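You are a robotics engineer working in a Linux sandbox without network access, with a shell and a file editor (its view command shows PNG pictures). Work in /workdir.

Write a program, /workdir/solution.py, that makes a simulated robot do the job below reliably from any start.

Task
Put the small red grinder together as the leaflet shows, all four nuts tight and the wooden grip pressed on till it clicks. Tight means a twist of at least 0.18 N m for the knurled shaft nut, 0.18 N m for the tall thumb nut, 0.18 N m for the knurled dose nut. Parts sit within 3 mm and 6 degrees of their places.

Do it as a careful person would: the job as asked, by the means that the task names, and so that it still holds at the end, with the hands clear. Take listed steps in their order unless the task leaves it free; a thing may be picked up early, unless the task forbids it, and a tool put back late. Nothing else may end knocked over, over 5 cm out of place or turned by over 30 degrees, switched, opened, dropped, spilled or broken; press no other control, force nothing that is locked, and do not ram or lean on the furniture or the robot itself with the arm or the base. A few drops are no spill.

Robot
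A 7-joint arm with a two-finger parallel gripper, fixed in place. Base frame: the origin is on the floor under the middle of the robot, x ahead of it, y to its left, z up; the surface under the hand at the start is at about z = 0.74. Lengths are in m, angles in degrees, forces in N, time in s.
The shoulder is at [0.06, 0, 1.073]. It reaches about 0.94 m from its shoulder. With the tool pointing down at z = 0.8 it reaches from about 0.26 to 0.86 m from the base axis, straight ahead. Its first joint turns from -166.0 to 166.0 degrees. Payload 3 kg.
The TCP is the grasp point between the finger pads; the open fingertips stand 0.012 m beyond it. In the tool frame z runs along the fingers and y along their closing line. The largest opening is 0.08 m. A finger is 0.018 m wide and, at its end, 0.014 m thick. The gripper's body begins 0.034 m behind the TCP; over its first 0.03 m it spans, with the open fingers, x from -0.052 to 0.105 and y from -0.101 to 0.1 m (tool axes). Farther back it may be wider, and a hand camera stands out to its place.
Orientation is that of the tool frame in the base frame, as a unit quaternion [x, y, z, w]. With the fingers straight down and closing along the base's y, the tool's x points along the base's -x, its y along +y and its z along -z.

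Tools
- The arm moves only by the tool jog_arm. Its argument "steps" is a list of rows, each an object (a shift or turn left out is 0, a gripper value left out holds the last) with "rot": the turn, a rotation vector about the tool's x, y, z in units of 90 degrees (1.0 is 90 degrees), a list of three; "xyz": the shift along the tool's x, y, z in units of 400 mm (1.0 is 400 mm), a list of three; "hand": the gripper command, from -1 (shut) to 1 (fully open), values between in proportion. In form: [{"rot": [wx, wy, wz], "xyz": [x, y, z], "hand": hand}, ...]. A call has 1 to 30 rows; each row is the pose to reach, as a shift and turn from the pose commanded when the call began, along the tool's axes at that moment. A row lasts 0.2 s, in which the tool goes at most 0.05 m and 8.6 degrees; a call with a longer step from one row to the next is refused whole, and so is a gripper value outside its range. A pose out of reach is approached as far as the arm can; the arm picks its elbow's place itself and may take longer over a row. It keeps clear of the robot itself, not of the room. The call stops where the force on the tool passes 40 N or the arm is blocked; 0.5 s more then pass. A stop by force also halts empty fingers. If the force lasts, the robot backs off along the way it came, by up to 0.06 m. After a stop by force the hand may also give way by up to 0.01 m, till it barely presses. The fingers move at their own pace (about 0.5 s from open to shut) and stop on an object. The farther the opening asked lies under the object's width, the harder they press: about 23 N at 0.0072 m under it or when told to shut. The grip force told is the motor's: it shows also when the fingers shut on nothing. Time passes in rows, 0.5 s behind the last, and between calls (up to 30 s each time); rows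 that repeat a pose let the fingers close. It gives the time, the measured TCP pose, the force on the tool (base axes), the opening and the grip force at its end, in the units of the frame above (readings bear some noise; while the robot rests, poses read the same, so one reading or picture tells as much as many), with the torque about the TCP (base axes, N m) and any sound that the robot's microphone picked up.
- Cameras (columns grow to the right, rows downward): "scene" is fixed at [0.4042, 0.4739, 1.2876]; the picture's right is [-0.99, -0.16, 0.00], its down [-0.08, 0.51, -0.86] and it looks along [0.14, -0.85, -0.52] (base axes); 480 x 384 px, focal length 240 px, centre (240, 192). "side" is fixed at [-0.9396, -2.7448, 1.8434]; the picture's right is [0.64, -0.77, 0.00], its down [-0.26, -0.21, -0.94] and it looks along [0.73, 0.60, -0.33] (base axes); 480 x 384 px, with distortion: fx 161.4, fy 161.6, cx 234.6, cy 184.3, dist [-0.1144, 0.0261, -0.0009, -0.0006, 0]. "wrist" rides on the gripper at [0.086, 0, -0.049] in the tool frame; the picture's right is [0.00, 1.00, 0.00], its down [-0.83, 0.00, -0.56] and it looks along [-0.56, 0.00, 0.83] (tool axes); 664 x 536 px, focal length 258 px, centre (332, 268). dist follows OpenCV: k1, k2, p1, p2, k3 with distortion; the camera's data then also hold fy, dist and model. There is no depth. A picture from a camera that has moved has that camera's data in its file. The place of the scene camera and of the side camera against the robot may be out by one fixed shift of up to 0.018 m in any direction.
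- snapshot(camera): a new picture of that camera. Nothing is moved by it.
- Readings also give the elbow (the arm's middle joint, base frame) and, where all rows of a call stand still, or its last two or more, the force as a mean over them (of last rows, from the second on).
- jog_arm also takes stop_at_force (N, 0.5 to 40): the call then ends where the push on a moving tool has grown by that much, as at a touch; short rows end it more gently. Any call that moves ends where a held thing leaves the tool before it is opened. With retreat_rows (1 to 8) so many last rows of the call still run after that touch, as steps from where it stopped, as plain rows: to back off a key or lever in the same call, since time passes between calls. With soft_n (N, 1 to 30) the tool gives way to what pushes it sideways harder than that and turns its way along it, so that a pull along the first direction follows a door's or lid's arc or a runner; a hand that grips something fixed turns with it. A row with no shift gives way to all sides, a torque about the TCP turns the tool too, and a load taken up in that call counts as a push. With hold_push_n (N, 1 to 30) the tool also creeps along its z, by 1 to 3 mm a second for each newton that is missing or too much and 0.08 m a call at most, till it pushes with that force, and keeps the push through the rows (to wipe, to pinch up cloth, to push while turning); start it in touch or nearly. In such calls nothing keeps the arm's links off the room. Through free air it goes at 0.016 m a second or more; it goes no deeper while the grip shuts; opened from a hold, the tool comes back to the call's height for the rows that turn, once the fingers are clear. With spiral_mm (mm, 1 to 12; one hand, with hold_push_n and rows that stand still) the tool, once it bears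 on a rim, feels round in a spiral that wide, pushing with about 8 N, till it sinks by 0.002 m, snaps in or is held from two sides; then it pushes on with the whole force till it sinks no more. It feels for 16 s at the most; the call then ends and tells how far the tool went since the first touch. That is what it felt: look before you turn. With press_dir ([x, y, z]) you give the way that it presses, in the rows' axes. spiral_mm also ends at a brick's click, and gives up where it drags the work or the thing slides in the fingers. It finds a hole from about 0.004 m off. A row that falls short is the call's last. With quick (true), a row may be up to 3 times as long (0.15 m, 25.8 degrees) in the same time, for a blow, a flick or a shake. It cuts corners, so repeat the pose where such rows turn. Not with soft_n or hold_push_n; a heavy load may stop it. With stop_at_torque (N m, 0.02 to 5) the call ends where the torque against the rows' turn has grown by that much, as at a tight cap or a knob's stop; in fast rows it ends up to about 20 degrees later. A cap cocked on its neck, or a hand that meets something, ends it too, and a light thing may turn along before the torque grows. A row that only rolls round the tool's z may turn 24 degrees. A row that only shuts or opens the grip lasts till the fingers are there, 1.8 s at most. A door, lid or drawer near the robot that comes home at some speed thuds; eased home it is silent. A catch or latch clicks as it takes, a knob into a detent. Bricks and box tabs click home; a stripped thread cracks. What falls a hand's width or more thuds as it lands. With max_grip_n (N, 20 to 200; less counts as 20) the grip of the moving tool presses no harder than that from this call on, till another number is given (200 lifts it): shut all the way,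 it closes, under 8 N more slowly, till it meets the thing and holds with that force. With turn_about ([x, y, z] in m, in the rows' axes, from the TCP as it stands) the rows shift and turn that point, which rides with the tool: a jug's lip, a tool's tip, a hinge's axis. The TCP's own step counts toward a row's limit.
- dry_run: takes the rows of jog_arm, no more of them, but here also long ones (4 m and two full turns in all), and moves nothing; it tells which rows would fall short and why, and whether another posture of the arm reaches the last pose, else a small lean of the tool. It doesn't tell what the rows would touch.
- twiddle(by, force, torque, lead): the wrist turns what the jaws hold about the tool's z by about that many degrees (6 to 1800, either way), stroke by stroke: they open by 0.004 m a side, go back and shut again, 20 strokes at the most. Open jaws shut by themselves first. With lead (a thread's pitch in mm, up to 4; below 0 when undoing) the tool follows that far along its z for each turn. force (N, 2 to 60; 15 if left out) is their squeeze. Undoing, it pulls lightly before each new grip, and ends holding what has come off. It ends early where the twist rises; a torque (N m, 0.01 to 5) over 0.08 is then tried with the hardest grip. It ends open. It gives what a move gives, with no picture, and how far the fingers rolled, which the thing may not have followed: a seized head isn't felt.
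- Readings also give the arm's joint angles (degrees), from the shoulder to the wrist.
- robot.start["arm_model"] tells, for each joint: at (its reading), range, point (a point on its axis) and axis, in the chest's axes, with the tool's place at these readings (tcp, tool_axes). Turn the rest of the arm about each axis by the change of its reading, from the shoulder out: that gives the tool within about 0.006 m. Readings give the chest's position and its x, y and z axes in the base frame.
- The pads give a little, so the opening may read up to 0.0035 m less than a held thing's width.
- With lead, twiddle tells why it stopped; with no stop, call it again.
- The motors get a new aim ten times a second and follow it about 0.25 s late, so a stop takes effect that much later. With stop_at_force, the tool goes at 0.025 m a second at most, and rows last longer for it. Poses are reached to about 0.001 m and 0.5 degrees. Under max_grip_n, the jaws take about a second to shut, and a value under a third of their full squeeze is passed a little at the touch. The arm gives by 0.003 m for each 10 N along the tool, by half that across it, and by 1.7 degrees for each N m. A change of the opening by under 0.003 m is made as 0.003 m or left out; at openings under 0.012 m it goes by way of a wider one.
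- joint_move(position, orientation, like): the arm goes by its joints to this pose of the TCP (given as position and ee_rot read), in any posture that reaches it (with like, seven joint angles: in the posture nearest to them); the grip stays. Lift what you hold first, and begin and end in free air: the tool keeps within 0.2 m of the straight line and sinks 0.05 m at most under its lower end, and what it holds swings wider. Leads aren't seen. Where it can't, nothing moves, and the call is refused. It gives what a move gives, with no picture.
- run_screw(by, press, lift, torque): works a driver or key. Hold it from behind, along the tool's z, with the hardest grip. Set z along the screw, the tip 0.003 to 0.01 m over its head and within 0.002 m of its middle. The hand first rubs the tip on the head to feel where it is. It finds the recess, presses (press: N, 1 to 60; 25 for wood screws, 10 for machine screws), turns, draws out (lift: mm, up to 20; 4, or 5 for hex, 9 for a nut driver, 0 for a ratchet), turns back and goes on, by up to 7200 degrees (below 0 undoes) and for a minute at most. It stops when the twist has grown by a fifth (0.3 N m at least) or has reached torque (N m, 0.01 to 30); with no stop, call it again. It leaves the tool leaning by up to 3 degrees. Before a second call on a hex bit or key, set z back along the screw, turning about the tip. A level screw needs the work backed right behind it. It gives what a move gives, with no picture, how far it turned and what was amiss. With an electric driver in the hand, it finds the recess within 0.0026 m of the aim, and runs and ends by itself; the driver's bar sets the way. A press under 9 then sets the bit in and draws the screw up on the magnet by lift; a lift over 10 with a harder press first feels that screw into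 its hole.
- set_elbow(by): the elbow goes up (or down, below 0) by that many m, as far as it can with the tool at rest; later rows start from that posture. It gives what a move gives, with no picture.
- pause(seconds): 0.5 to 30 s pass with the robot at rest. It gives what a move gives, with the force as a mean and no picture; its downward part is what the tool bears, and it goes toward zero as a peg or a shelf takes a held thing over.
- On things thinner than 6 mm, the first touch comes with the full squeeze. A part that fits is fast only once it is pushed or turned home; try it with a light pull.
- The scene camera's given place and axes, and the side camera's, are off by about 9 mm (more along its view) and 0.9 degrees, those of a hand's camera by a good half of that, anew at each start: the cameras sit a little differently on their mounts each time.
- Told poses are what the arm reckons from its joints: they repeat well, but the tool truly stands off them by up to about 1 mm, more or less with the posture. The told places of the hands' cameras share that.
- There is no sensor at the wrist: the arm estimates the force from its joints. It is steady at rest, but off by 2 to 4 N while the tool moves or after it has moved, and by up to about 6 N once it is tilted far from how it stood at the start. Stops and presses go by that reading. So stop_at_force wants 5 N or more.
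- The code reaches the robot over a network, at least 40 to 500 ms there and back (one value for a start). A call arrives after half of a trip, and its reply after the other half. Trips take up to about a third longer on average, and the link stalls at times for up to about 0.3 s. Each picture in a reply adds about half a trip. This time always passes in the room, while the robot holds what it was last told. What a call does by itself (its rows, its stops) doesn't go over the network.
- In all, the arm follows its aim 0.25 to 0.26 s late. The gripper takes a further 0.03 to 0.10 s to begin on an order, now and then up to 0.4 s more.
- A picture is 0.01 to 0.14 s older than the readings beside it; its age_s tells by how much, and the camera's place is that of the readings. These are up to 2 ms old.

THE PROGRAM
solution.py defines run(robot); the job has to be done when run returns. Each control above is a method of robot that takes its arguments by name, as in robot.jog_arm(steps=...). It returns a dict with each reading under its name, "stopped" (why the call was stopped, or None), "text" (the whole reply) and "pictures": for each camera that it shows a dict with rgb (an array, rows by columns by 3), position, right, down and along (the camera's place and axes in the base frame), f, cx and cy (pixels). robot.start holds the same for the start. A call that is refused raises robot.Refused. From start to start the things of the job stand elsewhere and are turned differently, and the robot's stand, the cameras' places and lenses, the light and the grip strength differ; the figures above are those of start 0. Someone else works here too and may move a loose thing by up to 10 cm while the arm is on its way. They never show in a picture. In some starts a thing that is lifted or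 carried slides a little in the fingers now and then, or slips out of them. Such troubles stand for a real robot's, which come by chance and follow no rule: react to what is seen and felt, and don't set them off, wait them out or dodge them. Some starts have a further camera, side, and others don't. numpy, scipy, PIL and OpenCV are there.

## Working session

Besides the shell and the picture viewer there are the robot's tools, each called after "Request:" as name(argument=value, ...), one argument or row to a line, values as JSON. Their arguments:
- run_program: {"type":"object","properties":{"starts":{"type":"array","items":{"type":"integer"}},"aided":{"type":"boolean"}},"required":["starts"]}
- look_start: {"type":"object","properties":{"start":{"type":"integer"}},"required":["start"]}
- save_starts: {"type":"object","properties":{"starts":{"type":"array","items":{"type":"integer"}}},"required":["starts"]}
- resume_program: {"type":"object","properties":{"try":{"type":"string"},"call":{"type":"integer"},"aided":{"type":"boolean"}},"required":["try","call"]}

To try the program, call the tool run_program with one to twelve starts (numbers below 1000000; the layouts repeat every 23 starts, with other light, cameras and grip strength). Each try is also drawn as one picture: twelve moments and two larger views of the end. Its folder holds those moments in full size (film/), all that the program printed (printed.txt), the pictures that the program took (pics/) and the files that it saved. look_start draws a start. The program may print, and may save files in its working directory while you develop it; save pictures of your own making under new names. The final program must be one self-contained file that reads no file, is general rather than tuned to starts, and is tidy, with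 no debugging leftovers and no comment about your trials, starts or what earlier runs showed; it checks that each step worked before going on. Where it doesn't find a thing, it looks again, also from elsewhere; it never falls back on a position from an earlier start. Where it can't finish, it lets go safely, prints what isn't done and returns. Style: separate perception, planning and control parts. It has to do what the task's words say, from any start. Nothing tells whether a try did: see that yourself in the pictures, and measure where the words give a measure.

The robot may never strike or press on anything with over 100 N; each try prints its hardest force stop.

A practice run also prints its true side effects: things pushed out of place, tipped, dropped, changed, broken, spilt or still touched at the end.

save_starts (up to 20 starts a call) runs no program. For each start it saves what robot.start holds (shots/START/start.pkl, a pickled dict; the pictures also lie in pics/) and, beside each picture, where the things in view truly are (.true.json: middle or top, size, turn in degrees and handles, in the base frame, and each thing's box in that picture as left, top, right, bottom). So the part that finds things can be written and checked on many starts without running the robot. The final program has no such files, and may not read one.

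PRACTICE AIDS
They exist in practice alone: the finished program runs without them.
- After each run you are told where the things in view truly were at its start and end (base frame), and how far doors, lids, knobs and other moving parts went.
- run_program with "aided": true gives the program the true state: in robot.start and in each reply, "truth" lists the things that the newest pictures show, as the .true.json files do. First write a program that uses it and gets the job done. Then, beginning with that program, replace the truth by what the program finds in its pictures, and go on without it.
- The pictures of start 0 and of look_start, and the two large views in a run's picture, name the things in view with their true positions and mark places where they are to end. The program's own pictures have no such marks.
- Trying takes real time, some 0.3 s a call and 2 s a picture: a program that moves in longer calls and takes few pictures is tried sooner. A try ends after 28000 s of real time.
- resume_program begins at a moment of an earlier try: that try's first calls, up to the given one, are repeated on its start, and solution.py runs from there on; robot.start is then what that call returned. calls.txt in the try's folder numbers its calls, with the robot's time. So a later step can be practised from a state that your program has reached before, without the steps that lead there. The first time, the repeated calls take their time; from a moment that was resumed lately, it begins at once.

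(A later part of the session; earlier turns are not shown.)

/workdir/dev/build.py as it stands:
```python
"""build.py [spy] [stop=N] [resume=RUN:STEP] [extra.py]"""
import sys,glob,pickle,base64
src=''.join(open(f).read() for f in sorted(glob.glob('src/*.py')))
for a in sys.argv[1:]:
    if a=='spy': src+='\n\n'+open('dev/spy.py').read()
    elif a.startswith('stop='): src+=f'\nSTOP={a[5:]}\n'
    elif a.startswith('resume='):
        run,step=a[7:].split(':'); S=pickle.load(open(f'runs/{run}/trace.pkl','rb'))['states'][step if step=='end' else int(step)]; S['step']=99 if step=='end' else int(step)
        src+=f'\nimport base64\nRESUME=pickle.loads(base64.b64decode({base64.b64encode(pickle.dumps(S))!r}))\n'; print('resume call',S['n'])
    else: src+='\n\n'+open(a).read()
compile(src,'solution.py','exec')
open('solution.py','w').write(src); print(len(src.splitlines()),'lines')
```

```bash
cd /workdir && cat src/h_hand.py
```

```text
class Worker:
    """Moves about the table, looks at things, picks them up and puts them down."""

    def __init__(self, robot):
        self.arm = Arm(robot)
        self.planner = Planner(self.arm.chain)
        self.bench = None
        self.load = None
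        self.grasp = None
        self.given_up = []
        self.first_view = View(robot.start["pictures"]["wrist"], self.arm.pose, self.arm.opening, self.arm.mount)
        azimuths = heading(self.arm.pose[:3, 3]) + np.radians([0, 40, -40, -80, 80])
        self.lookouts = itertools.cycle([None] + [reach * level(azimuth) + (TABLE + 0.1) * Z
                                                  for reach in (0.62, 0.5, 0.75) for azimuth in azimuths])

    @property
    def room(self):
        """Till the table has been surveyed, the hand stays above all that may stand on it."""
        if self.bench and self.bench.surveyed:
            return Room(self.bench.things)
        return Room(self.bench.things if self.bench else [], TABLE + 0.27)

    @property
    def carried(self):
        return Thing(self.load.kind, self.arm.pose @ self.load.pose)

    # Moving

    def travel(self, goal, joints):
        """Goes to a pose by a free way. Near things it rises and sinks by feel."""
        arm, room, carried = self.arm, self.room, finger_points(round(self.arm.opening, 3))
        if self.load:
            carried = np.vstack([carried, apply(self.load.pose, self.load.shape.skin(6 * MM))])
        wishes = goal, joints, carried, bool(self.load) and not self.bench.missing
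        legs = (self.planner.route(room, arm.aim, arm.joints, *wishes)
                or self.planner.route(Room(room.things), arm.aim, arm.chain.solve(arm.aim[None])[0][0], *wishes))
        if legs is None:
            self.leave((), min(arm.aim[2, 3] + 0.08, TABLE + 0.35))
            raise Setback("there is no free way")
        ends = placed(np.array([arm.aim, goal]), np.vstack([HAND_POINTS, carried]))
        hemmed_in, tight = ~room.whole.clears(ends, 10) | [False, ends[2, 1].min() < TABLE + 0.1]
        arrived = (not hemmed_in or arm.feel(legs[0][0], 12, 5 * MM)) and arm.follow(legs[:2])
        self.check_load()
        if arrived:
            self.mind_elbow(room, joints)
        if arrived and apart(arm.aim, goal)[0] > 1.5 * MM:
            arrived = arm.feel(goal, 8, 5 * MM) if tight else arm.follow(legs[2:])
            self.check_load()
        if not arrived or apart(arm.pose, goal)[0] > 6 * MM:
            raise Setback("the arm was stopped on its way")

    def mind_elbow(self, room, joints):
        """Undoes the elbow's drift from a planned posture, and does so exactly where the forearm will be short of room."""
        arm, chain = self.arm, self.arm.chain
        arm.raise_elbow(joints)
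        drifted = chain.solve(chain.forward(joints[None])[0], arm.joints)[0]
        planned, feared = room.crowding(chain.links(np.vstack([joints, drifted])))
        posture = chain.solve(arm.aim[None], joints)[0][0]
        stages = 1 + int(np.abs(posture - arm.joints).max() / (30 * DEG))
        if feared > max(3.5, planned + 0.5) and stages <= 3 and not arm.flipped:
            for stage in np.linspace(arm.joints, posture, stages + 1)[1:]:
                arm.take_posture(chain.solve(arm.aim[None], stage)[0][0])

    def unwind(self):
        """If the shoulder or the forearm has swung round, sets it right, high above everything."""
        arm = self.arm
        if arm.flipped or abs(arm.joints[4]) > 95 * DEG:
            try:
                self.upright(0.5 * level(heading(arm.pose[:3, 3])) + (TABLE + 0.42) * Z, arm.opening, 0)
            except Setback:
                self.leave((), TABLE + 0.4)
            if arm.pose[2, 3] > TABLE + 0.38:
                arm.take_posture(arm.chain.solve(arm.pose[None])[0][0])

    def check_load(self):
        if self.load and abs(self.arm.opening - self.load.opening) > min(5 * MM, self.load.opening / 2):
            raise Setback(f"the {self.load.kind.name} has slipped")

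    def leave(self, way, height):
        """Draws the tool out by the corners of a way, then up till the fingers are so high."""
        start = self.arm.aim
        for corner in way:
            self.arm.feel(shifted(start, corner), 12)
        self.arm.feel(raised(self.arm.aim, height), 12)

    # Looking

    def views(self, points, distance, count=1, earlier=(), **wishes):
        """Pictures of the points from so many sides."""
        views = []
        for _ in range(count):
            stance = self.planner.vantage(self.room, self.arm.joints, self.arm.mount, points, distance,
                                          [*earlier, *views], **wishes)
            if stance:
                self.travel(*stance)
                views.append(self.arm.look())
        return views

    def explore(self):
        """Finds the grinder, calibrates the camera on it and surveys the table; tells whether the grinder was seen."""
        self.bench, self.arm.mount.error = None, np.eye(4)
        lookout = next(self.lookouts)
        views = [self.first_view] if lookout is None else self.views(lookout[None], 0.4)
        body = find_body(views[0]) if views else None
        if body is None:
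            return False
        bench = self.bench = Bench(body)
        views = self.views(apply(body, np.array([[45, 0, 190]]) * MM), 0.2, 6)
        if bench.calibrate(views) < 0.55:
            raise Setback("the grinder does not show clearly")
        views += self.survey()
        bench.things += find_easels(bench.body.pose, views) + [Thing(NEXT_TABLE, bench.body.pose)]
        bench.search(views, 0.5)
        bench.search(views, 0.3)
        bench.surveyed = True
        return True

    def survey(self, distance=0.38, leans=(22, 34, 10, 46)):
        patch = np.array(list(itertools.product((-60, 0, 60), (-80, 0, 80), [5])))
        places = ([(180, y, 0) for y in range(-450, 451, 225)] + [(-50, y, 0) for y in (420, 180)]
                  + [(-150, 0, 0)] + [(-50, y, 0) for y in (-180, -420)])
        return [view for place in places for view in
                self.views(apply(self.bench.body.pose, (patch + place) * MM), distance, leans=leans)]

    def seek(self):
        """Looks for whatever is missing: where it was lost, then all over the table, then once more from other sides."""
        bench, views = self.bench, []
        rounds = [(bench.clue, lambda: self.scan(bench.clue), 0.5)] * (bench.clue is not None)
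        rounds += [(None, lambda: self.survey(0.3), 0.42), (None, lambda: self.survey(0.3, (46, 34, 58, 22)), 0.33)]
        for about, look, least in rounds:
            wanted = [kind for kind in bench.missing if kind not in self.given_up]
            if not wanted:
                break
            bench.surveyed = bench.fallen.isdisjoint(wanted)
            try:
                views = look() + views[:10]
            finally:
                bench.surveyed = True
            bench.search(views[:10], 0.5, about)
            for kind in wanted:
                if kind.holds and kind in bench.missing:
                    self.rummage(kind, views, least)
        bench.search(views, 0.3)
        bench.clue, self.given_up = None, list(bench.missing)

    def scan(self, about):
        """Views of the table about a point, and of the grinder if a thing has fallen near it."""
        bench = self.bench
        views = self.views(about * [1, 1, 0] + np.array([0.08 * level(angle) + (TABLE + 0.01) * Z for angle in range(6)]), 0.3, 3)
        grinder = apply(bench.body.pose, np.array([(0, 0, 150), (112, 0, 110), (150, 0, 20), (100, 90, 5), (100, -90, 5)]) * MM)
        if not bench.surveyed and np.linalg.norm((grinder - about)[:, :2], axis=1).min() < 0.15:
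            views += self.views(grinder, 0.26, 5, leans=(34, 46, 22, 58, 10))
        return views

    def rummage(self, kind, views, least):
        """Has a close look wherever the views suggest that a thing lies, any way up, till it is found."""
        bench = self.bench
        for suspect in Rummage(bench.body.pose, views, kind, bench.things).suspects():
            bench.things.append(suspect)
            try:
                close = self.views(suspect.points(), 0.15 + 1.5 * kind.shape.span, 3)
            finally:
                bench.things.remove(suspect)
            score, pose = Rummage(bench.body.pose, close, kind, bench.things).match(suspect.middle)
            if score > least:
                return bench.add(kind, pose)

    def examine(self, points, distance, count):
        """Has a close look at a place on the table, and at the loose things around it."""
        views = self.views(points, distance, count)
        if not self.bench.review(views, points.mean(axis=0)):
            raise Setback("something is not where it was")
        return views

    # Handling

    def pick(self, access, views):
        """Grips a thing that the views show and lifts it a little."""
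        arm, planned = self.arm, access.thing
        thing = min(self.bench.loose(planned.kind), key=lambda other: np.linalg.norm(other.middle - planned.middle))
        name, back, clear = thing.kind.name, (0, *access.open_way)[-1], thing.high[2] + 25 * MM
        self.planner.shunned.append(planned.pose @ access.grasp)
        arm.spread(access.opening)
        self.travel(raised(shifted(planned.pose @ access.grasp, back), clear), access.joints)
        view = arm.look()
        there = all(self.bench.confirm(thing, some) is not False for some in ([view], views + [view]))
        pose = min((version.pose for version in thing.versions()), key=lambda pose: apart(pose, planned.pose)[1])
        if not there or np.greater(apart(pose, planned.pose), (5 * MM, 8 * DEG)).any():
            self.planner.shunned.pop()
            raise Setback(f"the {name} is not where it was")
        tool = pose @ access.grasp
        arm.follow([[raised(shifted(tool, back), clear - 8 * MM)]])
        try:
            if not all(arm.feel(shifted(tool, corner), step=3 * MM) for corner in (*access.open_way, 0)):
                raise Setback(f"something is in the way to the {name}")
            if arm.reading["stopped"]:
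                arm.follow([[shifted(arm.aim, 0.7 * MM * Z)]])
            arm.spread(0)
            if not max(access.width - 4.5 * MM, 0.7 * MM) < arm.opening < access.width + 2.5 * MM:
                raise Setback(f"the fingers did not close well on the {name}")
            view = arm.look()
            miss = apply(inverse(tool), view.tool[:3, 3]) * [1, 0, 1]
            self.load, self.grasp = Load(thing.kind, frame(-miss) @ inverse(access.grasp), view), access.grasp
        except Setback:
            arm.spread(access.opening)
            self.leave(access.open_way, clear)
            raise
        self.planner.shunned.pop()
        self.bench.things.remove(thing)
        start = arm.aim
        for corner in (*access.held_way, (0, *access.held_way)[-1] + 25 * MM * Z):
            arm.feel(shifted(start, corner), 12)
            self.check_load()

    def replan(self, sites):
        """The best access for the load as it now sits in the fingers; sites gives the places for some grasps."""
        self.grasp = inverse(self.load.pose)
        access = self.planner.placing(sites(Grasps(self.load.kind, [(self.grasp, self.load.opening + MM, 0.0)])))
        if access is None:
            raise Setback(f"the {self.load.kind.name} cannot be placed as it is held")
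        return access

    def bring(self, access, height, sites):
        """Carries the load till its foot is at that height over its place, and looks how it sits in the fingers.

        Gives the access, chosen anew if the load has slid, the tool's pose at the place, and the view.
        """
        for _ in range(5):
            place = access.thing.pose @ access.grasp @ inverse(self.grasp)
            hover = shifted(place, (0, *access.held_way)[-1])
            self.travel(shifted(hover, max(12 * MM, height - hover[2, 3]) * Z) @ inverse(self.load.pose), access.joints)
            view = self.arm.look()
            if self.load.track(view) < 0.28:
                raise Setback(f"the {self.load.kind.name} has shifted in the fingers")
            if np.less(apart(self.load.pose, inverse(self.grasp)), (2.5 * MM, 3 * DEG)).all():
                return access, place @ inverse(self.load.pose), view
            access = self.replan(sites)
        raise Setback(f"the {self.load.kind.name} keeps sliding in the fingers")

    def release(self, access, thing):
        self.arm.spread(access.opening)
        self.load = None
        self.bench.things.append(thing)
        self.leave(access.open_way, thing.high[2] + 20 * MM)

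    def spare_places(self, grasps):
        wishes = self.room, self.carried, grasps
        return self.planner.spare_places(*wishes) + self.planner.tipped_places(*wishes)

    def set_down(self, access):
        """Puts the load on the table."""
        access, tool, _ = self.bring(access, access.thing.pose[2, 3] + 25 * MM, self.spare_places)
        self.arm.feel(shifted(tool, -2 * MM * Z), 5, 2 * MM)
        self.check_load()
        thing = Thing(self.load.kind, self.load.kind.settled(access.thing.pose), loose=True)
        self.release(access, thing)
        if apart(thing.pose, access.thing.pose)[1] > 26 * DEG or thing.kind in self.bench.fallen:
            self.bench.drop(thing)

    def shift(self, move):
        """Moves a loose thing to a spare place, once that is seen to be still free."""
        self.examine(move.place.thing.points(), 0.28, 1)
        thing = move.pick.thing
        self.pick(move.pick, self.examine(thing.points(), 0.17 + thing.shape.span, 2))
        self.set_down(move.place)

    def holding(self):
        """Whether the load is still between the fingers, once they have had time to close."""
        if self.load:
            self.arm.rest()
        return bool(self.load) and self.arm.opening > 0.7 * MM

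    def recover(self):
        """After a setback: frees the hand, and finds again what has been lost."""
        if self.holding():
            try:
                self.load.opening = self.arm.opening
                self.set_down(self.replan(self.spare_places))
            except Setback as setback:
                print(setback)
                self.put_down_blindly()
        if self.load:
            self.bench.drop(self.carried)
            self.load = None
        self.unwind()
        if self.bench and self.bench.clue is not None:
            self.seek()

    def put_down_blindly(self):
        """Lowers whatever is in the fingers onto a spare spot till it touches, and lets go."""
        arm = self.arm
        if self.holding():
            spot = self.planner.spare_spot(self.room, self.carried)
            tool = self.upright(spot + 15 * MM * Z, arm.opening, 2 * self.load.shape.span)
            arm.feel(tool, 5, 2 * MM)
            arm.spread(arm.opening + 14 * MM)
            self.leave((), TABLE + 0.12)

    def upright(self, point, opening, above):
        """Goes so far above a point with the tool pointing down; gives the tool's pose at the point."""
        strokes = [[frame(point, turn(Z * yaw * DEG) @ leaning(0))] for yaw in range(0, 360, 15)]
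        (tool,), joints = self.stance(self.room, strokes, opening)
        self.travel(shifted(tool, above * Z), joints)
        return tool

    def stance(self, room, strokes, opening):
        stance = self.planner.stance(room, strokes, opening)
        if stance is None:
            raise Setback("there is no room for the hand")
        return stance
```

```bash
cd /workdir && cat src/i_job.py
```

```text
class Fitter(Worker):
    """Does the job: fits the parts one by one, and checks each."""

    def __init__(self, robot):
        super().__init__(robot)
        self.placed = {}
        self.begun = set()
        self.home = set()
        self.tried = set()

    def insert(self, step, access):
        """Lowers the load onto its seat, and lets go of it there."""
        arm, bench, body = self.arm, self.bench, self.bench.body.pose
        entry = (body @ step.seat)[2, 3] + step.entry
        for _ in range(3):
            access, tool, view = self.bring(access, entry + 12 * MM,
                                            lambda grasps: self.planner.seats(self.room, step, body, grasps))
            tool = bench.sighted_body([view], [(self.load.shape, view.tool @ self.load.pose)]) @ inverse(body) @ tool
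            depth, dropped = entry - access.thing.pose[2, 3], access.thing.pose[2, 3] > step.landing(body)[2, 3] + MM
            corners = [shifted(tool, corner) for corner in access.held_way[::-1]]
            arm.follow([[shifted((corners + [tool])[0], (depth + 4 * MM) * Z)]])
            goal = shifted(tool, (0 if dropped else -1.5 * MM) * Z)
            passed = list(itertools.takewhile(lambda pose: arm.feel(pose, 8 if corners else 6, 2 * MM, 7 * MM), corners + [goal]))
            self.check_load()
            if arm.pose[2, 3] - tool[2, 3] > 2.5 * MM and not corners:
                arm.search_hole(8)
                self.check_load()
                arm.feel(frame(np.r_[arm.aim[:2, 3], goal[2, 3]], goal[:3, :3]), step=2 * MM)
            if arm.pose[2, 3] - tool[2, 3] < max(2.5 * MM, depth - 12 * MM) and np.linalg.norm((arm.pose - tool)[:2, 3]) < 6 * MM:
                return self.leave_on_seat(step, access)
            for pose in passed[::-1]:
                arm.feel(pose, 12)
        self.planner.shunned.append(tool)
        raise Setback(f"the {step.kind.name} does not go in")

    def leave_on_seat(self, step, access):
        self.placed[step] = Thing(step.kind, step.landing(self.bench.body.pose))
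        self.release(access, self.placed[step])

    def sits(self, part, step, finished):
        """Looks whether the part is in its place on the grinder. If it is not, it counts as loose or lost.

        A part that spins freely is set straight only once.
        """
        bench, aligned = self.bench, step.keyed or step not in self.tried
        pose = bench.body.pose @ step.seat if finished else step.landing(bench.body.pose)
        self.tried.add(step)
        part.move(pose)
        part.loose, views = False, []
        for count in (2, 1):
            views += self.views(part.points(), 0.13 + part.shape.span, count, views, leans=(46, 34, 58, 22))
            part.move(pose)
            shows = bench.inspect(part, views, step.entry)
            if shows and step.takes(part.pose, pose, finished, aligned):
                part.move(part.pose if step.finish == "push" and not finished else pose)
                return True
        part.loose = True
        if not shows:
            bench.drop(part)
        return False

    def grasp_nut(self, nut):
        """Lowers the open fingers about a nut; tells whether they got there."""
        opening = 2 * nut.shape.high[0] + 12 * MM
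        self.arm.spread(opening)
        return self.arm.feel(self.upright(nut.pose[:3, 3] + (nut.shape.high[2] + 3.5 * MM) * Z, opening, 25 * MM))

    def screw(self, step, nut):
        """Runs a nut down its thread; tells whether it came to be tight."""
        arm, tight, rest = self.arm, False, (nut.pose - self.bench.body.pose @ step.seat)[2, 3]
        if self.grasp_nut(nut):
            start = arm.pose[2, 3]
            for _ in range(5):
                if not tight and start - arm.pose[2, 3] < rest + 2 * MM:
                    tight = arm.twiddle(1800)
            nut.move(shifted(nut.pose, -np.clip(start - arm.pose[2, 3], 0, rest) * Z))
        self.leave((), nut.high[2] + 27 * MM)
        return tight

    def unscrew(self, nut):
        """Undoes a nut that has stuck on its thread."""
        if self.grasp_nut(nut):
            self.arm.twiddle(-1800)
            self.arm.spread(2 * nut.shape.high[0] + 12 * MM)
        self.leave((), nut.high[2] + 27 * MM)

    def press(self, step, part):
        """Presses a part home with the shut fingers; tells whether it has clicked."""
        arm, top = self.arm, (self.bench.body.pose @ step.seat)[2, 3] + part.shape.high[2]
        arm.spread(0)
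        tool = self.upright(np.r_[part.pose[:2, 3], top + 26 * MM], 0, 15 * MM)
        arm.feel(shifted(tool, -15 * MM * Z), step=2 * MM)
        goal = shifted(tool, -25 * MM * Z)
        arm.follow([[goal]], apart(arm.aim, goal)[0] / 29, stop_at_force=30)
        self.leave((), part.high[2] + 20 * MM)
        return bool(arm.sounds)

    def push(self, step, part):
        """Pushes the tray to the end of its rails with the shut fingers; tells whether it got there."""
        arm, body = self.arm, self.bench.body.pose
        strokes, run_up = [], apart(part.pose, body @ step.seat)[0] + 9 * MM
        for place, roll, leans in itertools.product((0, -20, 20), (0, -15, 15, -28, 28), ((0, 10), (0, 18), (10, 25))):
            corner = body @ step.seat @ frame((part.shape.high[0], place * MM, 10 * MM))
            strokes.append([corner @ frame(short * X, turn(X * roll * DEG) @ turn(Y * lean * DEG) @ turn(X * np.pi))
                            @ frame((9 * MM, 0, -12 * MM)) for short, lean in zip((run_up, 0), leans)])
        (start, end), joints = self.stance(self.room.without(part), strokes, 0)
        arm.spread(0)
        self.travel(shifted(start, 25 * MM * Z), joints)
        if arm.feel(start):
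            arm.feel(shifted(end, -8 * MM * body[:3, 0]), 8, 2 * MM)
        home = apart(arm.pose, end)[0] < 6 * MM
        self.leave([12 * MM * body[:3, 0]], part.high[2] + 20 * MM)
        return home

    def deliver(self, step):
        """Brings a step's part to its seat, or does what has to be done first; tells whether it is there."""
        bench, body = self.bench, self.bench.body.pose
        if not bench.loose(step.kind):
            self.given_up = []
            self.seek()
        if not bench.loose(step.kind):
            raise Impasse(f"the {step.kind.name} is not to be seen")
        thing = min(bench.loose(step.kind), key=lambda thing: self.planner.effort(bench.things, thing))
        views = self.examine(thing.points(), 0.17 + thing.shape.span, 2)
        move, direct = self.planner.transfer(self.room, thing, step, body)
        if move is None:
            bench.drop(thing)
            raise Impasse(f"the hand cannot get at the {step.kind.name}")
        if not direct:
            self.shift(move)
            return False
        self.pick(move.pick, views)
        self.arm.sounds.clear()
        try:
            self.insert(step, move.place)
        except Setback:
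            if not self.load or self.holding() or np.linalg.norm((self.carried.pose - step.landing(body))[:2, 3]) > 15 * MM:
                raise
            print(f"the {step.kind.name} has slipped over its seat")
            self.leave_on_seat(step, move.place)
        return True

    def attempt(self, step):
        """Carries a step on from where it was left off; tells whether it is done."""
        if step not in self.placed and not self.deliver(step):
            return False
        part = self.placed[step]
        good = step in self.begun or self.sits(part, step, not step.finish)
        if good and step.finish:
            self.begun.add(step)
            if any(getattr(self, step.finish)(step, part) for _ in range(3)):
                self.home.add(step)
            good = self.sits(part, step, True)
            self.begun.remove(step)
            if not good and step.finish == "screw" and part in self.bench.things:
                self.unscrew(part)
        del self.placed[step]
        if not good:
            self.home.discard(step)
            raise Setback(f"the {step.kind.name} does not sit right")
        self.bench.fitted[step] = part
        return True

    def persist(self, task, tries):
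        """Repeats a task till it tells that it is done, recovering from each setback."""
        while tries > 0:
            try:
                self.recover()
                if task():
                    return True
                tries -= 1
            except (Setback, ValueError, IndexError, cv2.error) as setback:
                print(setback)
                tries -= 6 if isinstance(setback, Impasse) else 1
        return False

    def fit(self, step):
        return self.persist(lambda: self.attempt(step), 18)

    def take_stock(self):
        """Looks for what the survey has missed, and closely at what it showed only faintly."""
        self.seek()
        while self.bench.doubtful:
            thing = self.bench.doubtful.pop()
            if thing in self.bench.things:
                self.examine(thing.points(), 0.17 + thing.shape.span, 2)
        return True

    def fetch_early(self):
        """Puts aside a part that could not be reached later, over the parts before it; tells whether none is left."""
        for index, step in enumerate(STEPS):
            for thing in self.bench.loose(step.kind):
                if self.planner.walled_in(self.room, thing, STEPS[:index], self.bench.body.pose):
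                    wishes = self.room, thing, fitting_grasps(thing.kind)
                    move = self.planner.aside(*wishes) or self.planner.freeing(*wishes) or self.planner.clearing(self.room, thing)
                    if move:
                        self.shift(move)
                        return False
        return True

    def still_sits(self, step):
        """Looks at a fitted part once more, and fits it anew if it has been disturbed."""
        part = self.bench.fitted.get(step)
        if part and not self.sits(part, step, True):
            del self.bench.fitted[step]
        return step in self.bench.fitted or self.attempt(step)

    def assemble(self):
        """Gives the steps that are not done."""
        if not self.persist(self.explore, 20):
            return STEPS
        self.persist(self.take_stock, 5)
        self.persist(self.fetch_early, 10)
        if all(self.fit(step) for step in STEPS):
            for step in STEPS:
                if step.kind in OUTERMOST:
                    self.persist(functools.partial(self.still_sits, step), 4)
        self.persist(lambda: True, 3)
        return [step for step in STEPS if step not in self.bench.fitted or step.finish and step not in self.home]


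def run(robot):
    for step in Fitter(robot).assemble():
        print(f"not done: the {step.kind.name} is not fitted")
```

```bash
cd /workdir && python3 dev/build.py spy stop=0 && python3 -c "import ast;ast.parse(open('solution.py').read())" && cat dev/lg.sh dev/sb.sh && cat dev/spy.py | head -150
```

```text
2902 lines
#!/bin/bash
# lg.sh RUN [from [to [v]]]
f=/workdir/runs/$1/log.txt; a=${2:--1}; b=${3:-99}
awk -v a=$a -v b=$b -v v="$4" 'BEGIN{s=-1} /^== step/{s=$3} s>=a && s<=b { if (v=="v" || $0 !~ /^  #/ || $0 ~ /stopped|REFUSED|twid|sound|spiral|click/) print }' $f | grep -v ' snap$' | sed -e 's/  */ /g' -e 's/\[ /[/g' -e 's/ \]/]/g' -e 's/: the force on the tool changed by as much.*/ (force)/' -e 's/jog_//' | cut -c1-${W:-260}
#!/bin/bash
for d in /workdir/runs/$1_start*; do echo "--- $(basename $d)"; awk '/^== step/{s=$3" "$4" "$5} /SETBACK|ABORT|CRASH|Error|not done/{k=s":"$0; if(k!=p){if(n>1)print "     x"n; print "  "k; n=0} n++; p=k} /SLID/{ if ($0 ~ /d\[ *-?[2-9]| [2-9]\.[0-9]*\] r/) print "  "s":"$0} END{if(n>1)print "     x"n}' $d/log.txt | sed 's/  */ /g; s/(call//' | cut -c1-170; done
# ---- development harness (never part of the final file) ----
import pickle,time,traceback,sys as _sys
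np.set_printoptions(precision=1,suppress=True,linewidth=200)
LOG=[]; LOADS=[]; REPLIES=[]; STATES={}; F=None
def log(*a):
    LOG.append(' '.join(map(str,a)))
def B(p): return apply(inverse(F.bench.body.pose),p)*1000 if F.bench else np.array(p)*1000
def lean_of(T): return np.degrees(np.arccos(np.clip(abs(T[2,2]),0,1)))
_SKIP=('time','position','ee_rot','force','ft_torque','opening','grasp_force','joint angles','elbow','chest position','chest axes',"joints allow a turn about the tool's z of",'mean force','stops so far','truth')
class Spy:
    def __init__(s,r,n=0): s.r=r; s.start=r.start; s.Refused=r.Refused; s.n=n; s.truth=None
    def __getattr__(s,name):
        def f(**kw):
            s.n+=1
            try: rep=getattr(s.r,name)(**kw)
            except s.r.Refused as e: log(f'  #{s.n} {name} REFUSED {e}'); REPLIES.append((s.n,name,kw,str(e))); raise
            keep={k:v for k,v in rep.items() if k!='pictures'}
            keep['pictures']={c:{k:v for k,v in p.items() if k!='rgb'} for c,p in (rep.get('pictures') or {}).items()}
            REPLIES.append((s.n,name,kw,keep))
            if name=='snapshot':
                s.truth=rep.get('truth'); log(f'  #{s.n} snap')
            elif name!='pause':
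                T=frame(rep['position'],Rotation.from_quat(rep['ee_rot']).as_matrix())
                extra=[x[:150] for x in rep['text'].split('\n') if x.split(':')[0] not in _SKIP]
                args={k:(len(v) if k=='steps' else round(v,2) if isinstance(v,float) else v) for k,v in kw.items() if k not in ('press_dir','position','orientation','like')}
                hand=kw.get('steps',[{}])[0].get('hand')
                log(f"  #{s.n} {name[:4]}{list(args.values())}{'' if hand is None else ' h%.0f'%((hand+1)*40)} t{rep['time']:.0f} {B(T[:3,3])} l{lean_of(T):.0f} F{np.array(rep['force'])} o{rep['opening']*1000:.1f} g{rep['grasp_force']:.0f} q{np.round(rep['joint angles']).astype(int)}",*extra)
            return rep
        return f
def _wrap(owner,name,before=None,after=None):
    orig=owner[name] if isinstance(owner,dict) else getattr(owner,name)
    def f(*a,**k):
        note=before(*a,**k) if before else None
        t=time.process_time(); r=orig(*a,**k)
        if after: after(r,note,time.process_time()-t,*a,**k)
        return r
    if isinstance(owner,dict): owner[name]=f
    else: setattr(owner,name,f)
def _diff(a,b,R=np.eye(3)): return f"d{R.T@(b[:3,3]-a[:3,3])*1000} r{R.T@turn_vector(b@inverse(a))/DEG}"
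def _acc(a):
    T=a.thing.pose@a.grasp; return f"c{a.cost:.1f} lean{lean_of(T):.0f} w{a.width*1000:.0f} o{a.opening*1000:.0f}{'B' if a.open_way else ''}{'S' if a.held_way else ''} t{tilt(a.thing.pose)/DEG:.0f} at{B(a.thing.middle)} q{np.degrees(a.joints).round().astype(int)}"
def _truth(kind,p):
    names={'spring':'coil spring','shaft nut':'knurled shaft nut','thumb nut':'tall thumb nut','sweeper':'doser sweeper','dose nut':'knurled dose nut','wooden grip':'wooden lever grip','small lid':'small doser lid','hopper':'amber hopper','large lid':'large hopper lid'}
    c=[t for t in F.arm.robot.truth or [] if t['name']==names.get(kind.name,kind.name)]
    if not c: return ''
    t=min(c,key=lambda t:np.linalg.norm(t['centre']-p))
    if np.linalg.norm(t['centre']-p)>0.06: return ''
    return f"TRUTH off{B(t['centre'])-B(p)} tilt{t.get('tilt')} yaw{t['yaw']-90-heading(F.bench.body.pose[:3,0])/DEG:.0f}"
_lk=[0]
_wrap(globals(),'likeness',None,lambda r,n,t,*a,**k:_lk.__setitem__(0,r))
_ms=[0]
_wrap(globals(),'mean_support',None,lambda r,n,t,*a,**k:_ms.append(r))
def _mid(L,v): return apply(v.tool@L.pose,L.shape.middle[2]*Z)
_wrap(Load,'__init__',None,lambda r,n,t,L,kind,pose,v:log(f" grip {kind.name} s{mean_support(L.shape,L.pose,[v.from_tool()]):.2f} n{len(L.imprint.edges[0])} o{v.opening*1000:.1f}",_diff(pose,L.pose),_truth(kind,_mid(L,v))) or LOADS.append((F.arm.robot.n,kind.name,pose,L.pose)))
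_wrap(Load,'track',lambda L,v:L.pose,lambda r,n,t,L,v:log(f" track s{r:.2f}",'SLID '+_diff(n,L.pose) if n is not L.pose else '',_truth(L.kind,_mid(L,v))))
def _trav(r,n,t,f,goal,joints):
    q=f.arm.joints; c=f.room.crowding(f.arm.chain.links(np.array([q,joints])))
    if c[0]>c[1]+1 or abs(q-joints).max()>45*DEG: log(' posture',np.degrees(q).round().astype(int),'planned',np.degrees(joints).round().astype(int),'crowding',c)
_wrap(Worker,'travel',None,_trav)
_wrap(Bench,'calibrate',None,lambda r,n,t,b,v:log(f" calib s{r:.2f} n{len(v)} body",b.body.pose[:3,3]*1000,heading(b.body.pose[:3,0])/DEG,'mount',v[0].mount.error[:3,3]*1000,turn_vector(v[0].mount.error)/DEG))
_wrap(Bench,'search',lambda b,*a:list(b.things),lambda r,n,t,b,v,least,about=None:log(f" search {least} {t:.0f}s found",[f"{x.kind.name}{B(x.middle).round().astype(int)}" for x in b.things if x not in n],'missing',[k.name for k in b.missing]))
_wrap(Bench,'confirm',lambda b,th,v:th.pose,lambda r,n,t,b,th,v:log(f" confirm {th.kind.name} {r} s{_lk[0]:.2f} n{len(v)}",_diff(n,th.pose),_truth(th.kind,apply(th.pose,th.shape.middle[2]*Z))) if r is not None and (len(v)>2 or not r or _lk[0]<.45 or apart(n,th.pose)[0]>3*MM) else None)
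_wrap(Bench,'sighted_body',None,lambda r,n,t,b,*a:log(" body",_diff(b.body.pose,r,r[:3,:3])) if apart(b.body.pose,r)[0]>1.2*MM else None)
_wrap(Bench,'inspect',lambda b,p,*a:(p.pose,len(_ms)),lambda r,n,t,b,p,v,rise:log(f" inspect {p.kind.name} s{max(_ms[n[1]:]):.2f}",_diff(n[0],p.pose,b.body.pose[:3,:3]),_truth(p.kind,apply(p.pose,p.shape.middle[2]*Z))))
_wrap(Planner,'transfer',None,lambda r,n,t,*a:log(f" plan {t:.0f}s",r[0] and f"{r[0].pick.thing.kind.name} {'direct' if r[1] else 'ASIDE'} {r[0].cost:.1f} [{_acc(r[0].pick)}] -> [{_acc(r[0].place)}]"))
_wrap(Rummage,'suspects',None,lambda r,n,t,R:log(f" suspects {R.kind.name} {t:.0f}s",[f"{B(x.middle).round().astype(int)}t{tilt(x.pose)/DEG:.0f}" for x in r]))
_wrap(Rummage,'match',None,lambda r,n,t,R,p:log(f" match s{r[0]:.2f}",r[1] is not None and (B(apply(r[1],R.kind.shape.middle)),f"t{tilt(r[1])/DEG:.0f}",_truth(R.kind,apply(r[1],R.kind.shape.middle)))) if len(R.views)<=3 and r[0]>0.15 else None)
def _pack(t): return t.kind.name,t.pose,t.loose
def _state():
    b=F.bench; return dict(n=F.arm.robot.n,things=[_pack(t) for t in b.things],fitted=[b.things.index(t) for t in b.fitted.values()],missing=[k.name for k in b.missing],aim=F.arm.aim,mount=(F.arm.mount.samples[-9:],F.arm.mount.told,F.arm.mount.error),first=FIRST)
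def _step(f,step):
    i=STEPS.index(step); STATES[i]=_state(); log(f"== step {i} {step.kind.name} (call {F.arm.robot.n}) {__import__('resource').getrusage(0).ru_maxrss//1024}MB"); _save()
    if i>=globals().get('STOP',99): raise SystemExit
_wrap(Fitter,'fit',_step)
_wrap(Fitter,'still_sits',lambda f,s:log('== step 19 recheck',s.kind.name))
_init=Setback.__init__
_sb=[0]
def _setback(s,*a):
    log(' SETBACK',*a); _save(); _init(s,*a); _sb[0]+=1
    if _sb[0]>globals().get('MAXSB',12) or F.arm.robot.n>2200: log('ABORT'); raise SystemExit
Setback.__init__=_setback
def _save():
    open('log.txt','w').write('\n'.join(LOG)+'\n'); pickle.dump(dict(replies=REPLIES,states=STATES,first=FIRST,loads=LOADS),open('trace.pkl','wb'))
def _restore(F,S):
    K={k.name:k for k in globals().values() if isinstance(k,Kind)}
    b=F.bench=Bench(S['things'][0][1]); b.surveyed=True; b.things+=[Thing(K[n],p,l) for n,p,l in S['things'][1:]]; b.fitted={s:b.things[i] for s,i in zip(STEPS,S['fitted'])}; b.missing=[K[n] for n in S['missing']]
    F.arm.aim=S['aim']; F.arm.mount.samples,F.arm.mount.told,F.arm.mount.error=S['mount']
def run(robot):
    global F,FIRST
    S=globals().get('RESUME'); spy=Spy(robot,S['n'] if S else 0)
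    FIRST=S['first'] if S else {k:v for k,v in robot.start.items() if k!='pictures'}
    try:
        if S:
            spy.start=dict(FIRST,pictures=robot.start.get('pictures') or {'wrist':dict(f=258,cx=332,cy=268,rgb=np.zeros((536,664,3)),right=X,down=Y,along=Z,position=Z)}); F=Fitter(spy); _restore(F,S); spy.pause(seconds=0.5); F.arm.reading=REPLIES[-1][3]
            if 'experiment' in globals(): experiment(F)
            else:
                F.explore=lambda:True; F.fetch_early=lambda:True; F.take_stock=lambda:True; fit0=F.fit; F.fit=lambda step:fit0(step) if STEPS.index(step)>=S['step'] else True
                [print('not done',s.kind.name) for s in F.assemble()[:1]]
        else:
            F=Fitter(spy); [print('not done',s.kind.name) for s in F.assemble()[:1]]
    except SystemExit: pass
    except Exception: log(traceback.format_exc()); print('CRASH',traceback.format_exc()[-200:])
    try: STATES['end']=_state()
    except Exception: pass
    log('hardest',[r[3].get('stops so far') for r in REPLIES if isinstance(r[3],dict) and 'stops so far' in r[3]][-1:]); _save()

_print=print
def print(*a):
    if a and isinstance(a[0],Exception) and not isinstance(a[0],Setback): _print('ERROR',a[0]); log('ERROR',traceback.format_exc())
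    if a and str(a[0]).startswith(('CRASH','not done')): _print(*a); log(*a)
```

Request:
run_program(
  starts=[83,106,129,75,167],
  aided=true,
)

```text
start 83: the program ran to its end; ended at 306 s after 112 calls; force stops 0; side effects: none; picture: runs/027_start83/film.png
truly, at the start (base frame, m): burr carrier middle [0.412, 0.499, 0.747], turned 99.0 degrees; burr ring middle [0.295, 0.562, 0.744], turned 47.0 degrees; coil spring middle [0.314, 0.495, 0.751], turned 131.0 degrees; burr housing middle [0.301, 0.707, 0.765], turned -42.0 degrees; amber hopper middle [0.535, 0.615, 0.789], turned -55.0 degrees; finger guard middle [0.459, 0.759, 0.778], turned -65.0 degrees; large hopper lid middle [0.685, 0.545, 0.755], turned 59.0 degrees; doser star middle [0.867, 0.082, 0.75], turned -135.0 degrees; dose plate middle [0.75, 0.201, 0.747], turned -30.0 degrees; doser sweeper middle [0.849, 0.191, 0.746], turned 46.0 degrees; doser glass middle [0.669, 0.055, 0.779], turned -48.0 degrees; small doser lid middle [0.706, 0.307, 0.755], turned -34.0 degrees; grounds tray middle [0.57, 0.248, 0.748], turned -46.0 degrees; knurled shaft nut middle [0.115, 0.705, 0.747], turned -103.0 degrees; tall thumb nut middle [0.327, 0.549, 0.753], turned -125.0 degrees; tall thumb nut middle [0.387, 0.586, 0.753], turned 15.0 degrees
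truly, at the end (base frame, m): burr carrier middle [0.412, 0.499, 0.747], turned 99.0 degrees; burr ring middle [0.295, 0.562, 0.744], turned 47.0 degrees; coil spring middle [0.233, 0.597, 0.751], turned -82.0 degrees; burr housing middle [0.301, 0.707, 0.765], turned -42.0 degrees; amber hopper middle [0.782, -0.037, 0.789], turned -95.0 degrees; finger guard middle [0.459, 0.759, 0.778], turned -65.0 degrees; large hopper lid middle [0.111, 0.64, 0.759], turned -36.0 degrees; doser star middle [0.867, 0.082, 0.75], turned -135.0 degrees; dose plate middle [0.75, 0.201, 0.747], turned -30.0 degrees; doser sweeper middle [0.849, 0.191, 0.746], turned 46.0 degrees; doser glass middle [0.669, 0.055, 0.779], turned -48.0 degrees; small doser lid middle [0.706, 0.307, 0.755], turned -34.0 degrees; grounds tray middle [0.57, 0.248, 0.748], turned -46.0 degrees; knurled shaft nut middle [0.115, 0.706, 0.747], turned -103.0 degrees; tall thumb nut middle [0.327, 0.549, 0.753], turned -125.0 degrees; tall thumb nut middle [0.387, 0.586, 0.753], turned 15.0 degrees

start 106: the program ran to its end; ended at 562 s after 211 calls; force stops 0; side effects: none; picture: runs/027_start106/film.png
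truly, at the start (base frame, m): burr carrier middle [0.412, 0.499, 0.747], turned 99.0 degrees; burr ring middle [0.295, 0.562, 0.744], turned 47.0 degrees; coil spring middle [0.314, 0.495, 0.751], turned 131.0 degrees; burr housing middle [0.301, 0.707, 0.765], turned -42.0 degrees; amber hopper middle [0.535, 0.615, 0.789], turned -55.0 degrees; finger guard middle [0.459, 0.759, 0.778], turned -65.0 degrees; large hopper lid middle [0.685, 0.545, 0.755], turned 59.0 degrees; doser star middle [0.867, 0.082, 0.75], turned -135.0 degrees; dose plate middle [0.75, 0.201, 0.747], turned -30.0 degrees; doser sweeper middle [0.849, 0.191, 0.746], turned 46.0 degrees; doser glass middle [0.669, 0.055, 0.779], turned -48.0 degrees; small doser lid middle [0.706, 0.307, 0.755], turned -34.0 degrees; grounds tray middle [0.57, 0.248, 0.748], turned -46.0 degrees; knurled shaft nut middle [0.115, 0.705, 0.747], turned -103.0 degrees; tall thumb nut middle [0.327, 0.549, 0.753], turned -125.0 degrees; tall thumb nut middle [0.387, 0.586, 0.753], turned 15.0 degrees
truly, at the end (base frame, m): burr carrier middle [0.412, 0.499, 0.747], turned 99.0 degrees; burr ring middle [0.295, 0.562, 0.744], turned 47.0 degrees; coil spring middle [0.233, 0.597, 0.751], turned -82.0 degrees; coil spring middle [0.314, 0.495, 0.751], turned 131.0 degrees; burr housing middle [0.301, 0.707, 0.765], turned -42.0 degrees; amber hopper middle [0.776, -0.04, 0.789], turned -105.0 degrees; finger guard middle [0.459, 0.759, 0.778], turned -65.0 degrees; large hopper lid middle [0.118, 0.64, 0.759], turned -33.0 degrees; doser star middle [0.867, 0.082, 0.75], turned -135.0 degrees; dose plate middle [0.75, 0.201, 0.747], turned -30.0 degrees; doser sweeper middle [0.849, 0.191, 0.746], turned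 46.0 degrees; doser glass middle [0.669, 0.055, 0.779], turned -48.0 degrees; small doser lid middle [0.706, 0.307, 0.755], turned -34.0 degrees; grounds tray middle [0.57, 0.248, 0.748], turned -46.0 degrees; knurled shaft nut middle [0.115, 0.706, 0.747], turned -103.0 degrees; tall thumb nut middle [0.327, 0.549, 0.753], turned -125.0 degrees

start 129: the program ran to its end; ended at 335 s after 130 calls; force stops 0; side effects: none; picture: runs/027_start129/film.png
truly, at the start (base frame, m): burr carrier middle [0.412, 0.499, 0.747], turned 99.0 degrees; burr ring middle [0.295, 0.562, 0.744], turned 47.0 degrees; coil spring middle [0.233, 0.597, 0.751], turned -82.0 degrees; coil spring middle [0.314, 0.495, 0.751], turned 131.0 degrees; burr housing middle [0.301, 0.707, 0.765], turned -42.0 degrees; amber hopper middle [0.535, 0.615, 0.789], turned -55.0 degrees; finger guard middle [0.459, 0.759, 0.778], turned -65.0 degrees; large hopper lid middle [0.685, 0.545, 0.755], turned 59.0 degrees; doser star middle [0.867, 0.082, 0.75], turned -135.0 degrees; dose plate middle [0.75, 0.201, 0.747], turned -30.0 degrees; doser sweeper middle [0.849, 0.191, 0.746], turned 46.0 degrees; doser glass middle [0.669, 0.055, 0.779], turned -48.0 degrees; small doser lid middle [0.706, 0.307, 0.755], turned -34.0 degrees; grounds tray middle [0.57, 0.248, 0.748], turned -46.0 degrees; knurled shaft nut middle [0.115, 0.705, 0.747], turned -103.0 degrees; tall thumb nut middle [0.327, 0.549, 0.753], turned -125.0 degrees
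truly, at the end (base frame, m): burr carrier middle [0.412, 0.499, 0.747], turned 99.0 degrees; burr ring middle [0.295, 0.562, 0.744], turned 47.0 degrees; burr housing middle [0.301, 0.707, 0.765], turned -42.0 degrees; amber hopper middle [0.111, 0.64, 0.789], turned -15.0 degrees; finger guard middle [0.459, 0.759, 0.778], turned -65.0 degrees; large hopper lid middle [0.781, -0.038, 0.755], turned -159.0 degrees; doser star middle [0.867, 0.082, 0.75], turned -135.0 degrees; dose plate middle [0.75, 0.201, 0.747], turned -30.0 degrees; doser sweeper middle [0.849, 0.191, 0.746], turned 46.0 degrees; doser glass middle [0.669, 0.055, 0.779], turned -48.0 degrees; small doser lid middle [0.706, 0.307, 0.755], turned -34.0 degrees; grounds tray middle [0.57, 0.248, 0.748], turned -46.0 degrees; knurled shaft nut middle [0.115, 0.705, 0.747], turned -103.0 degrees; tall thumb nut middle [0.325, 0.55, 0.753], turned 144.0 degrees; tall thumb nut middle [0.387, 0.586, 0.753], turned 15.0 degrees; knurled dose nut middle [0.657, 0.211, 0.749], turned 130.0 degrees

start 75: the program ran to its end; ended at 237 s after 92 calls; force stops 0; side effects: none; picture: runs/027_start75/film.png
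truly, at the start (base frame, m): burr carrier middle [0.482, 0.058, 0.747], turned 43.0 degrees; burr ring middle [0.519, 0.474, 0.744], turned -26.0 degrees; coil spring middle [0.574, 0.364, 0.751], turned -16.0 degrees; coil spring middle [0.71, 0.181, 0.751], turned -145.0 degrees; burr housing middle [0.778, 0.457, 0.765], turned -179.0 degrees; amber hopper middle [0.811, 0.161, 0.789], turned -2.0 degrees; finger guard middle [0.792, 0.321, 0.778], turned 42.0 degrees; large hopper lid middle [0.867, -0.014, 0.755], turned 104.0 degrees; doser star middle [0.672, -0.137, 0.75], turned -63.0 degrees; dose plate middle [0.471, -0.255, 0.747], turned -6.0 degrees; doser sweeper middle [0.778, -0.125, 0.746], turned -161.0 degrees; doser glass middle [0.765, -0.296, 0.779], turned 137.0 degrees; small doser lid middle [0.565, -0.308, 0.755], turned 6.0 degrees; grounds tray middle [0.532, -0.145, 0.748], turned -101.0 degrees; knurled shaft nut middle [0.689, 0.265, 0.747], turned 117.0 degrees; tall thumb nut middle [0.511, 0.444, 0.755], turned -45.0 degrees
truly, at the end (base frame, m): burr carrier middle [0.482, 0.058, 0.747], turned 43.0 degrees; burr ring middle [0.519, 0.474, 0.744], turned -26.0 degrees; burr housing middle [0.778, 0.457, 0.765], turned -179.0 degrees; amber hopper middle [0.811, 0.161, 0.789], turned -2.0 degrees; finger guard middle [0.792, 0.321, 0.778], turned 42.0 degrees; large hopper lid middle [0.526, -0.479, 0.755], turned -76.0 degrees; doser star middle [0.672, -0.137, 0.75], turned -63.0 degrees; dose plate middle [0.471, -0.255, 0.747], turned -6.0 degrees; doser glass middle [0.765, -0.296, 0.779], turned 137.0 degrees; small doser lid middle [0.565, -0.308, 0.755], turned 6.0 degrees; grounds tray middle [0.532, -0.145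, 0.748], turned -101.0 degrees; knurled shaft nut middle [0.689, 0.265, 0.747], turned 117.0 degrees; tall thumb nut middle [0.511, 0.444, 0.755], turned -45.0 degrees; tall thumb nut middle [0.552, 0.16, 0.753], turned -179.0 degrees; knurled dose nut middle [0.489, -0.025, 0.749], turned 178.0 degrees; wooden lever grip middle [0.625, 0.292, 0.751], turned 136.0 degrees

start 167: the program ran to its end; ended at 234 s after 97 calls; force stops 0; side effects: none; picture: runs/027_start167/film.png
truly, at the start (base frame, m): burr carrier middle [0.482, 0.058, 0.747], turned 43.0 degrees; burr ring middle [0.519, 0.474, 0.744], turned -26.0 degrees; coil spring middle [0.574, 0.364, 0.751], turned -16.0 degrees; coil spring middle [0.71, 0.181, 0.751], turned -145.0 degrees; burr housing middle [0.778, 0.457, 0.765], turned -179.0 degrees; amber hopper middle [0.811, 0.161, 0.789], turned -2.0 degrees; finger guard middle [0.792, 0.321, 0.778], turned 42.0 degrees; large hopper lid middle [0.867, -0.014, 0.755], turned 104.0 degrees; doser star middle [0.672, -0.137, 0.75], turned -63.0 degrees; dose plate middle [0.471, -0.255, 0.747], turned -6.0 degrees; doser sweeper middle [0.778, -0.125, 0.746], turned -161.0 degrees; doser glass middle [0.765, -0.296, 0.779], turned 137.0 degrees; small doser lid middle [0.565, -0.308, 0.755], turned 6.0 degrees; grounds tray middle [0.532, -0.145, 0.748], turned -101.0 degrees; knurled shaft nut middle [0.689, 0.265, 0.747], turned 117.0 degrees; tall thumb nut middle [0.511, 0.444, 0.755], turned -45.0 degrees
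truly, at the end (base frame, m): burr carrier middle [0.482, 0.058, 0.747], turned 43.0 degrees; amber hopper middle [0.811, 0.161, 0.789], turned -2.0 degrees; large hopper lid middle [0.532, -0.481, 0.755], turned -76.0 degrees; doser star middle [0.672, -0.137, 0.75], turned -63.0 degrees; dose plate middle [0.471, -0.255, 0.747], turned -6.0 degrees; doser glass middle [0.765, -0.296, 0.779], turned 137.0 degrees; small doser lid middle [0.565, -0.308, 0.755], turned 6.0 degrees; grounds tray middle [0.532, -0.145, 0.748], turned -101.0 degrees; tall thumb nut middle [0.552, 0.16, 0.753], turned -179.0 degrees; knurled dose nut middle [0.489, -0.025, 0.749], turned 178.0 degrees
```

```bash
cd /workdir && grep -c "leant on" runs/027*/log.txt; dev/sb.sh 027; W=220 dev/lg.sh 027_start83 | tail -40
```

```text
runs/027_start106/log.txt:0
runs/027_start129/log.txt:0
runs/027_start167/log.txt:0
runs/027_start75/log.txt:0
runs/027_start83/log.txt:0
--- 027_start106
 : SETBACK something is not where it was
 : SETBACK the large lid has slipped
--- 027_start129
--- 027_start167
--- 027_start75
--- 027_start83
 calib s0.69 n6 body [568.9 456.2 740.] -135.18647421646136 mount [-2.5 -1.5 8.8] [0.2 -0.8 -0.5]
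 search 0.5 37s found ['grounds tray[147 148 6]', 'large lid[-144 19 14]', 'hopper[-87 -137 50]', 'doser glass[210 354 39]', 'small lid[8 201 15]', 'burr housing[13 -367 25]', 'rack[210 -270 9]', 'ring stand[-29 -200 8]'
 search 0.3 0s found [] missing []
 search 0.3 0s found [] missing []
 confirm large lid True s0.35 n2 d[-0.2 -0.2 -0.2] r[0.3 0.1 -0.] TRUTH off[-1.6 0.2 0.7] tilt0 yaw104
 confirm hopper True s0.85 n3 d[0.2 0.5 0.5] r[0.3 -0.1 -0.] TRUTH off[0.1 0. -0.4] tilt0 yaw-10
 grip hopper s0.64 n290 o4.3 d[0.4 0.9 0.6] r[-0.2 0.4 -0.] TRUTH off[-0. 0. 0.2] tilt0 yaw-10
 track s0.66 TRUTH off[0.5 -0.3 -0.2] tilt0 yaw-50
 #75 [14, 5] t188 [201. 448. 92.2] l0 F[0.1 2.8 1.4] o4.3 g26 q[7 41 -8 96 8 43 -55] stopped in row 14 (force)
 confirm large lid True s0.91 n3 d[-0. 0.1 -0.] r[-0.2 -0.1 0.] TRUTH off[-1. -0.5 0.2] tilt0 yaw104
 grip large lid s0.51 n266 o16.8 d[-0. 0.2 -0.1] r[0. -0.1 0.] TRUTH off[-1.1 -0.4 0.1] tilt0 yaw104
 track s0.85 TRUTH off[0.6 0.5 -0.1] tilt0 yaw9
 #109 [14, 5] t301 [195.7 -456.3 37.9] l7 F[-0.3 0.8 1.7] o16.8 g26 q[104 45 -18 100 12 42 -54] stopped in row 13 (force)
 #110 [3, 5] t302 [195.4 -456.5 37.7] l7 F[0.2 1.9 3.5] o16.5 g26 q[103 45 -18 100 12 42 -54] stopped in row 3 (force)
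== step 0 burr carrier (call 112) 313MB
hardest []
```

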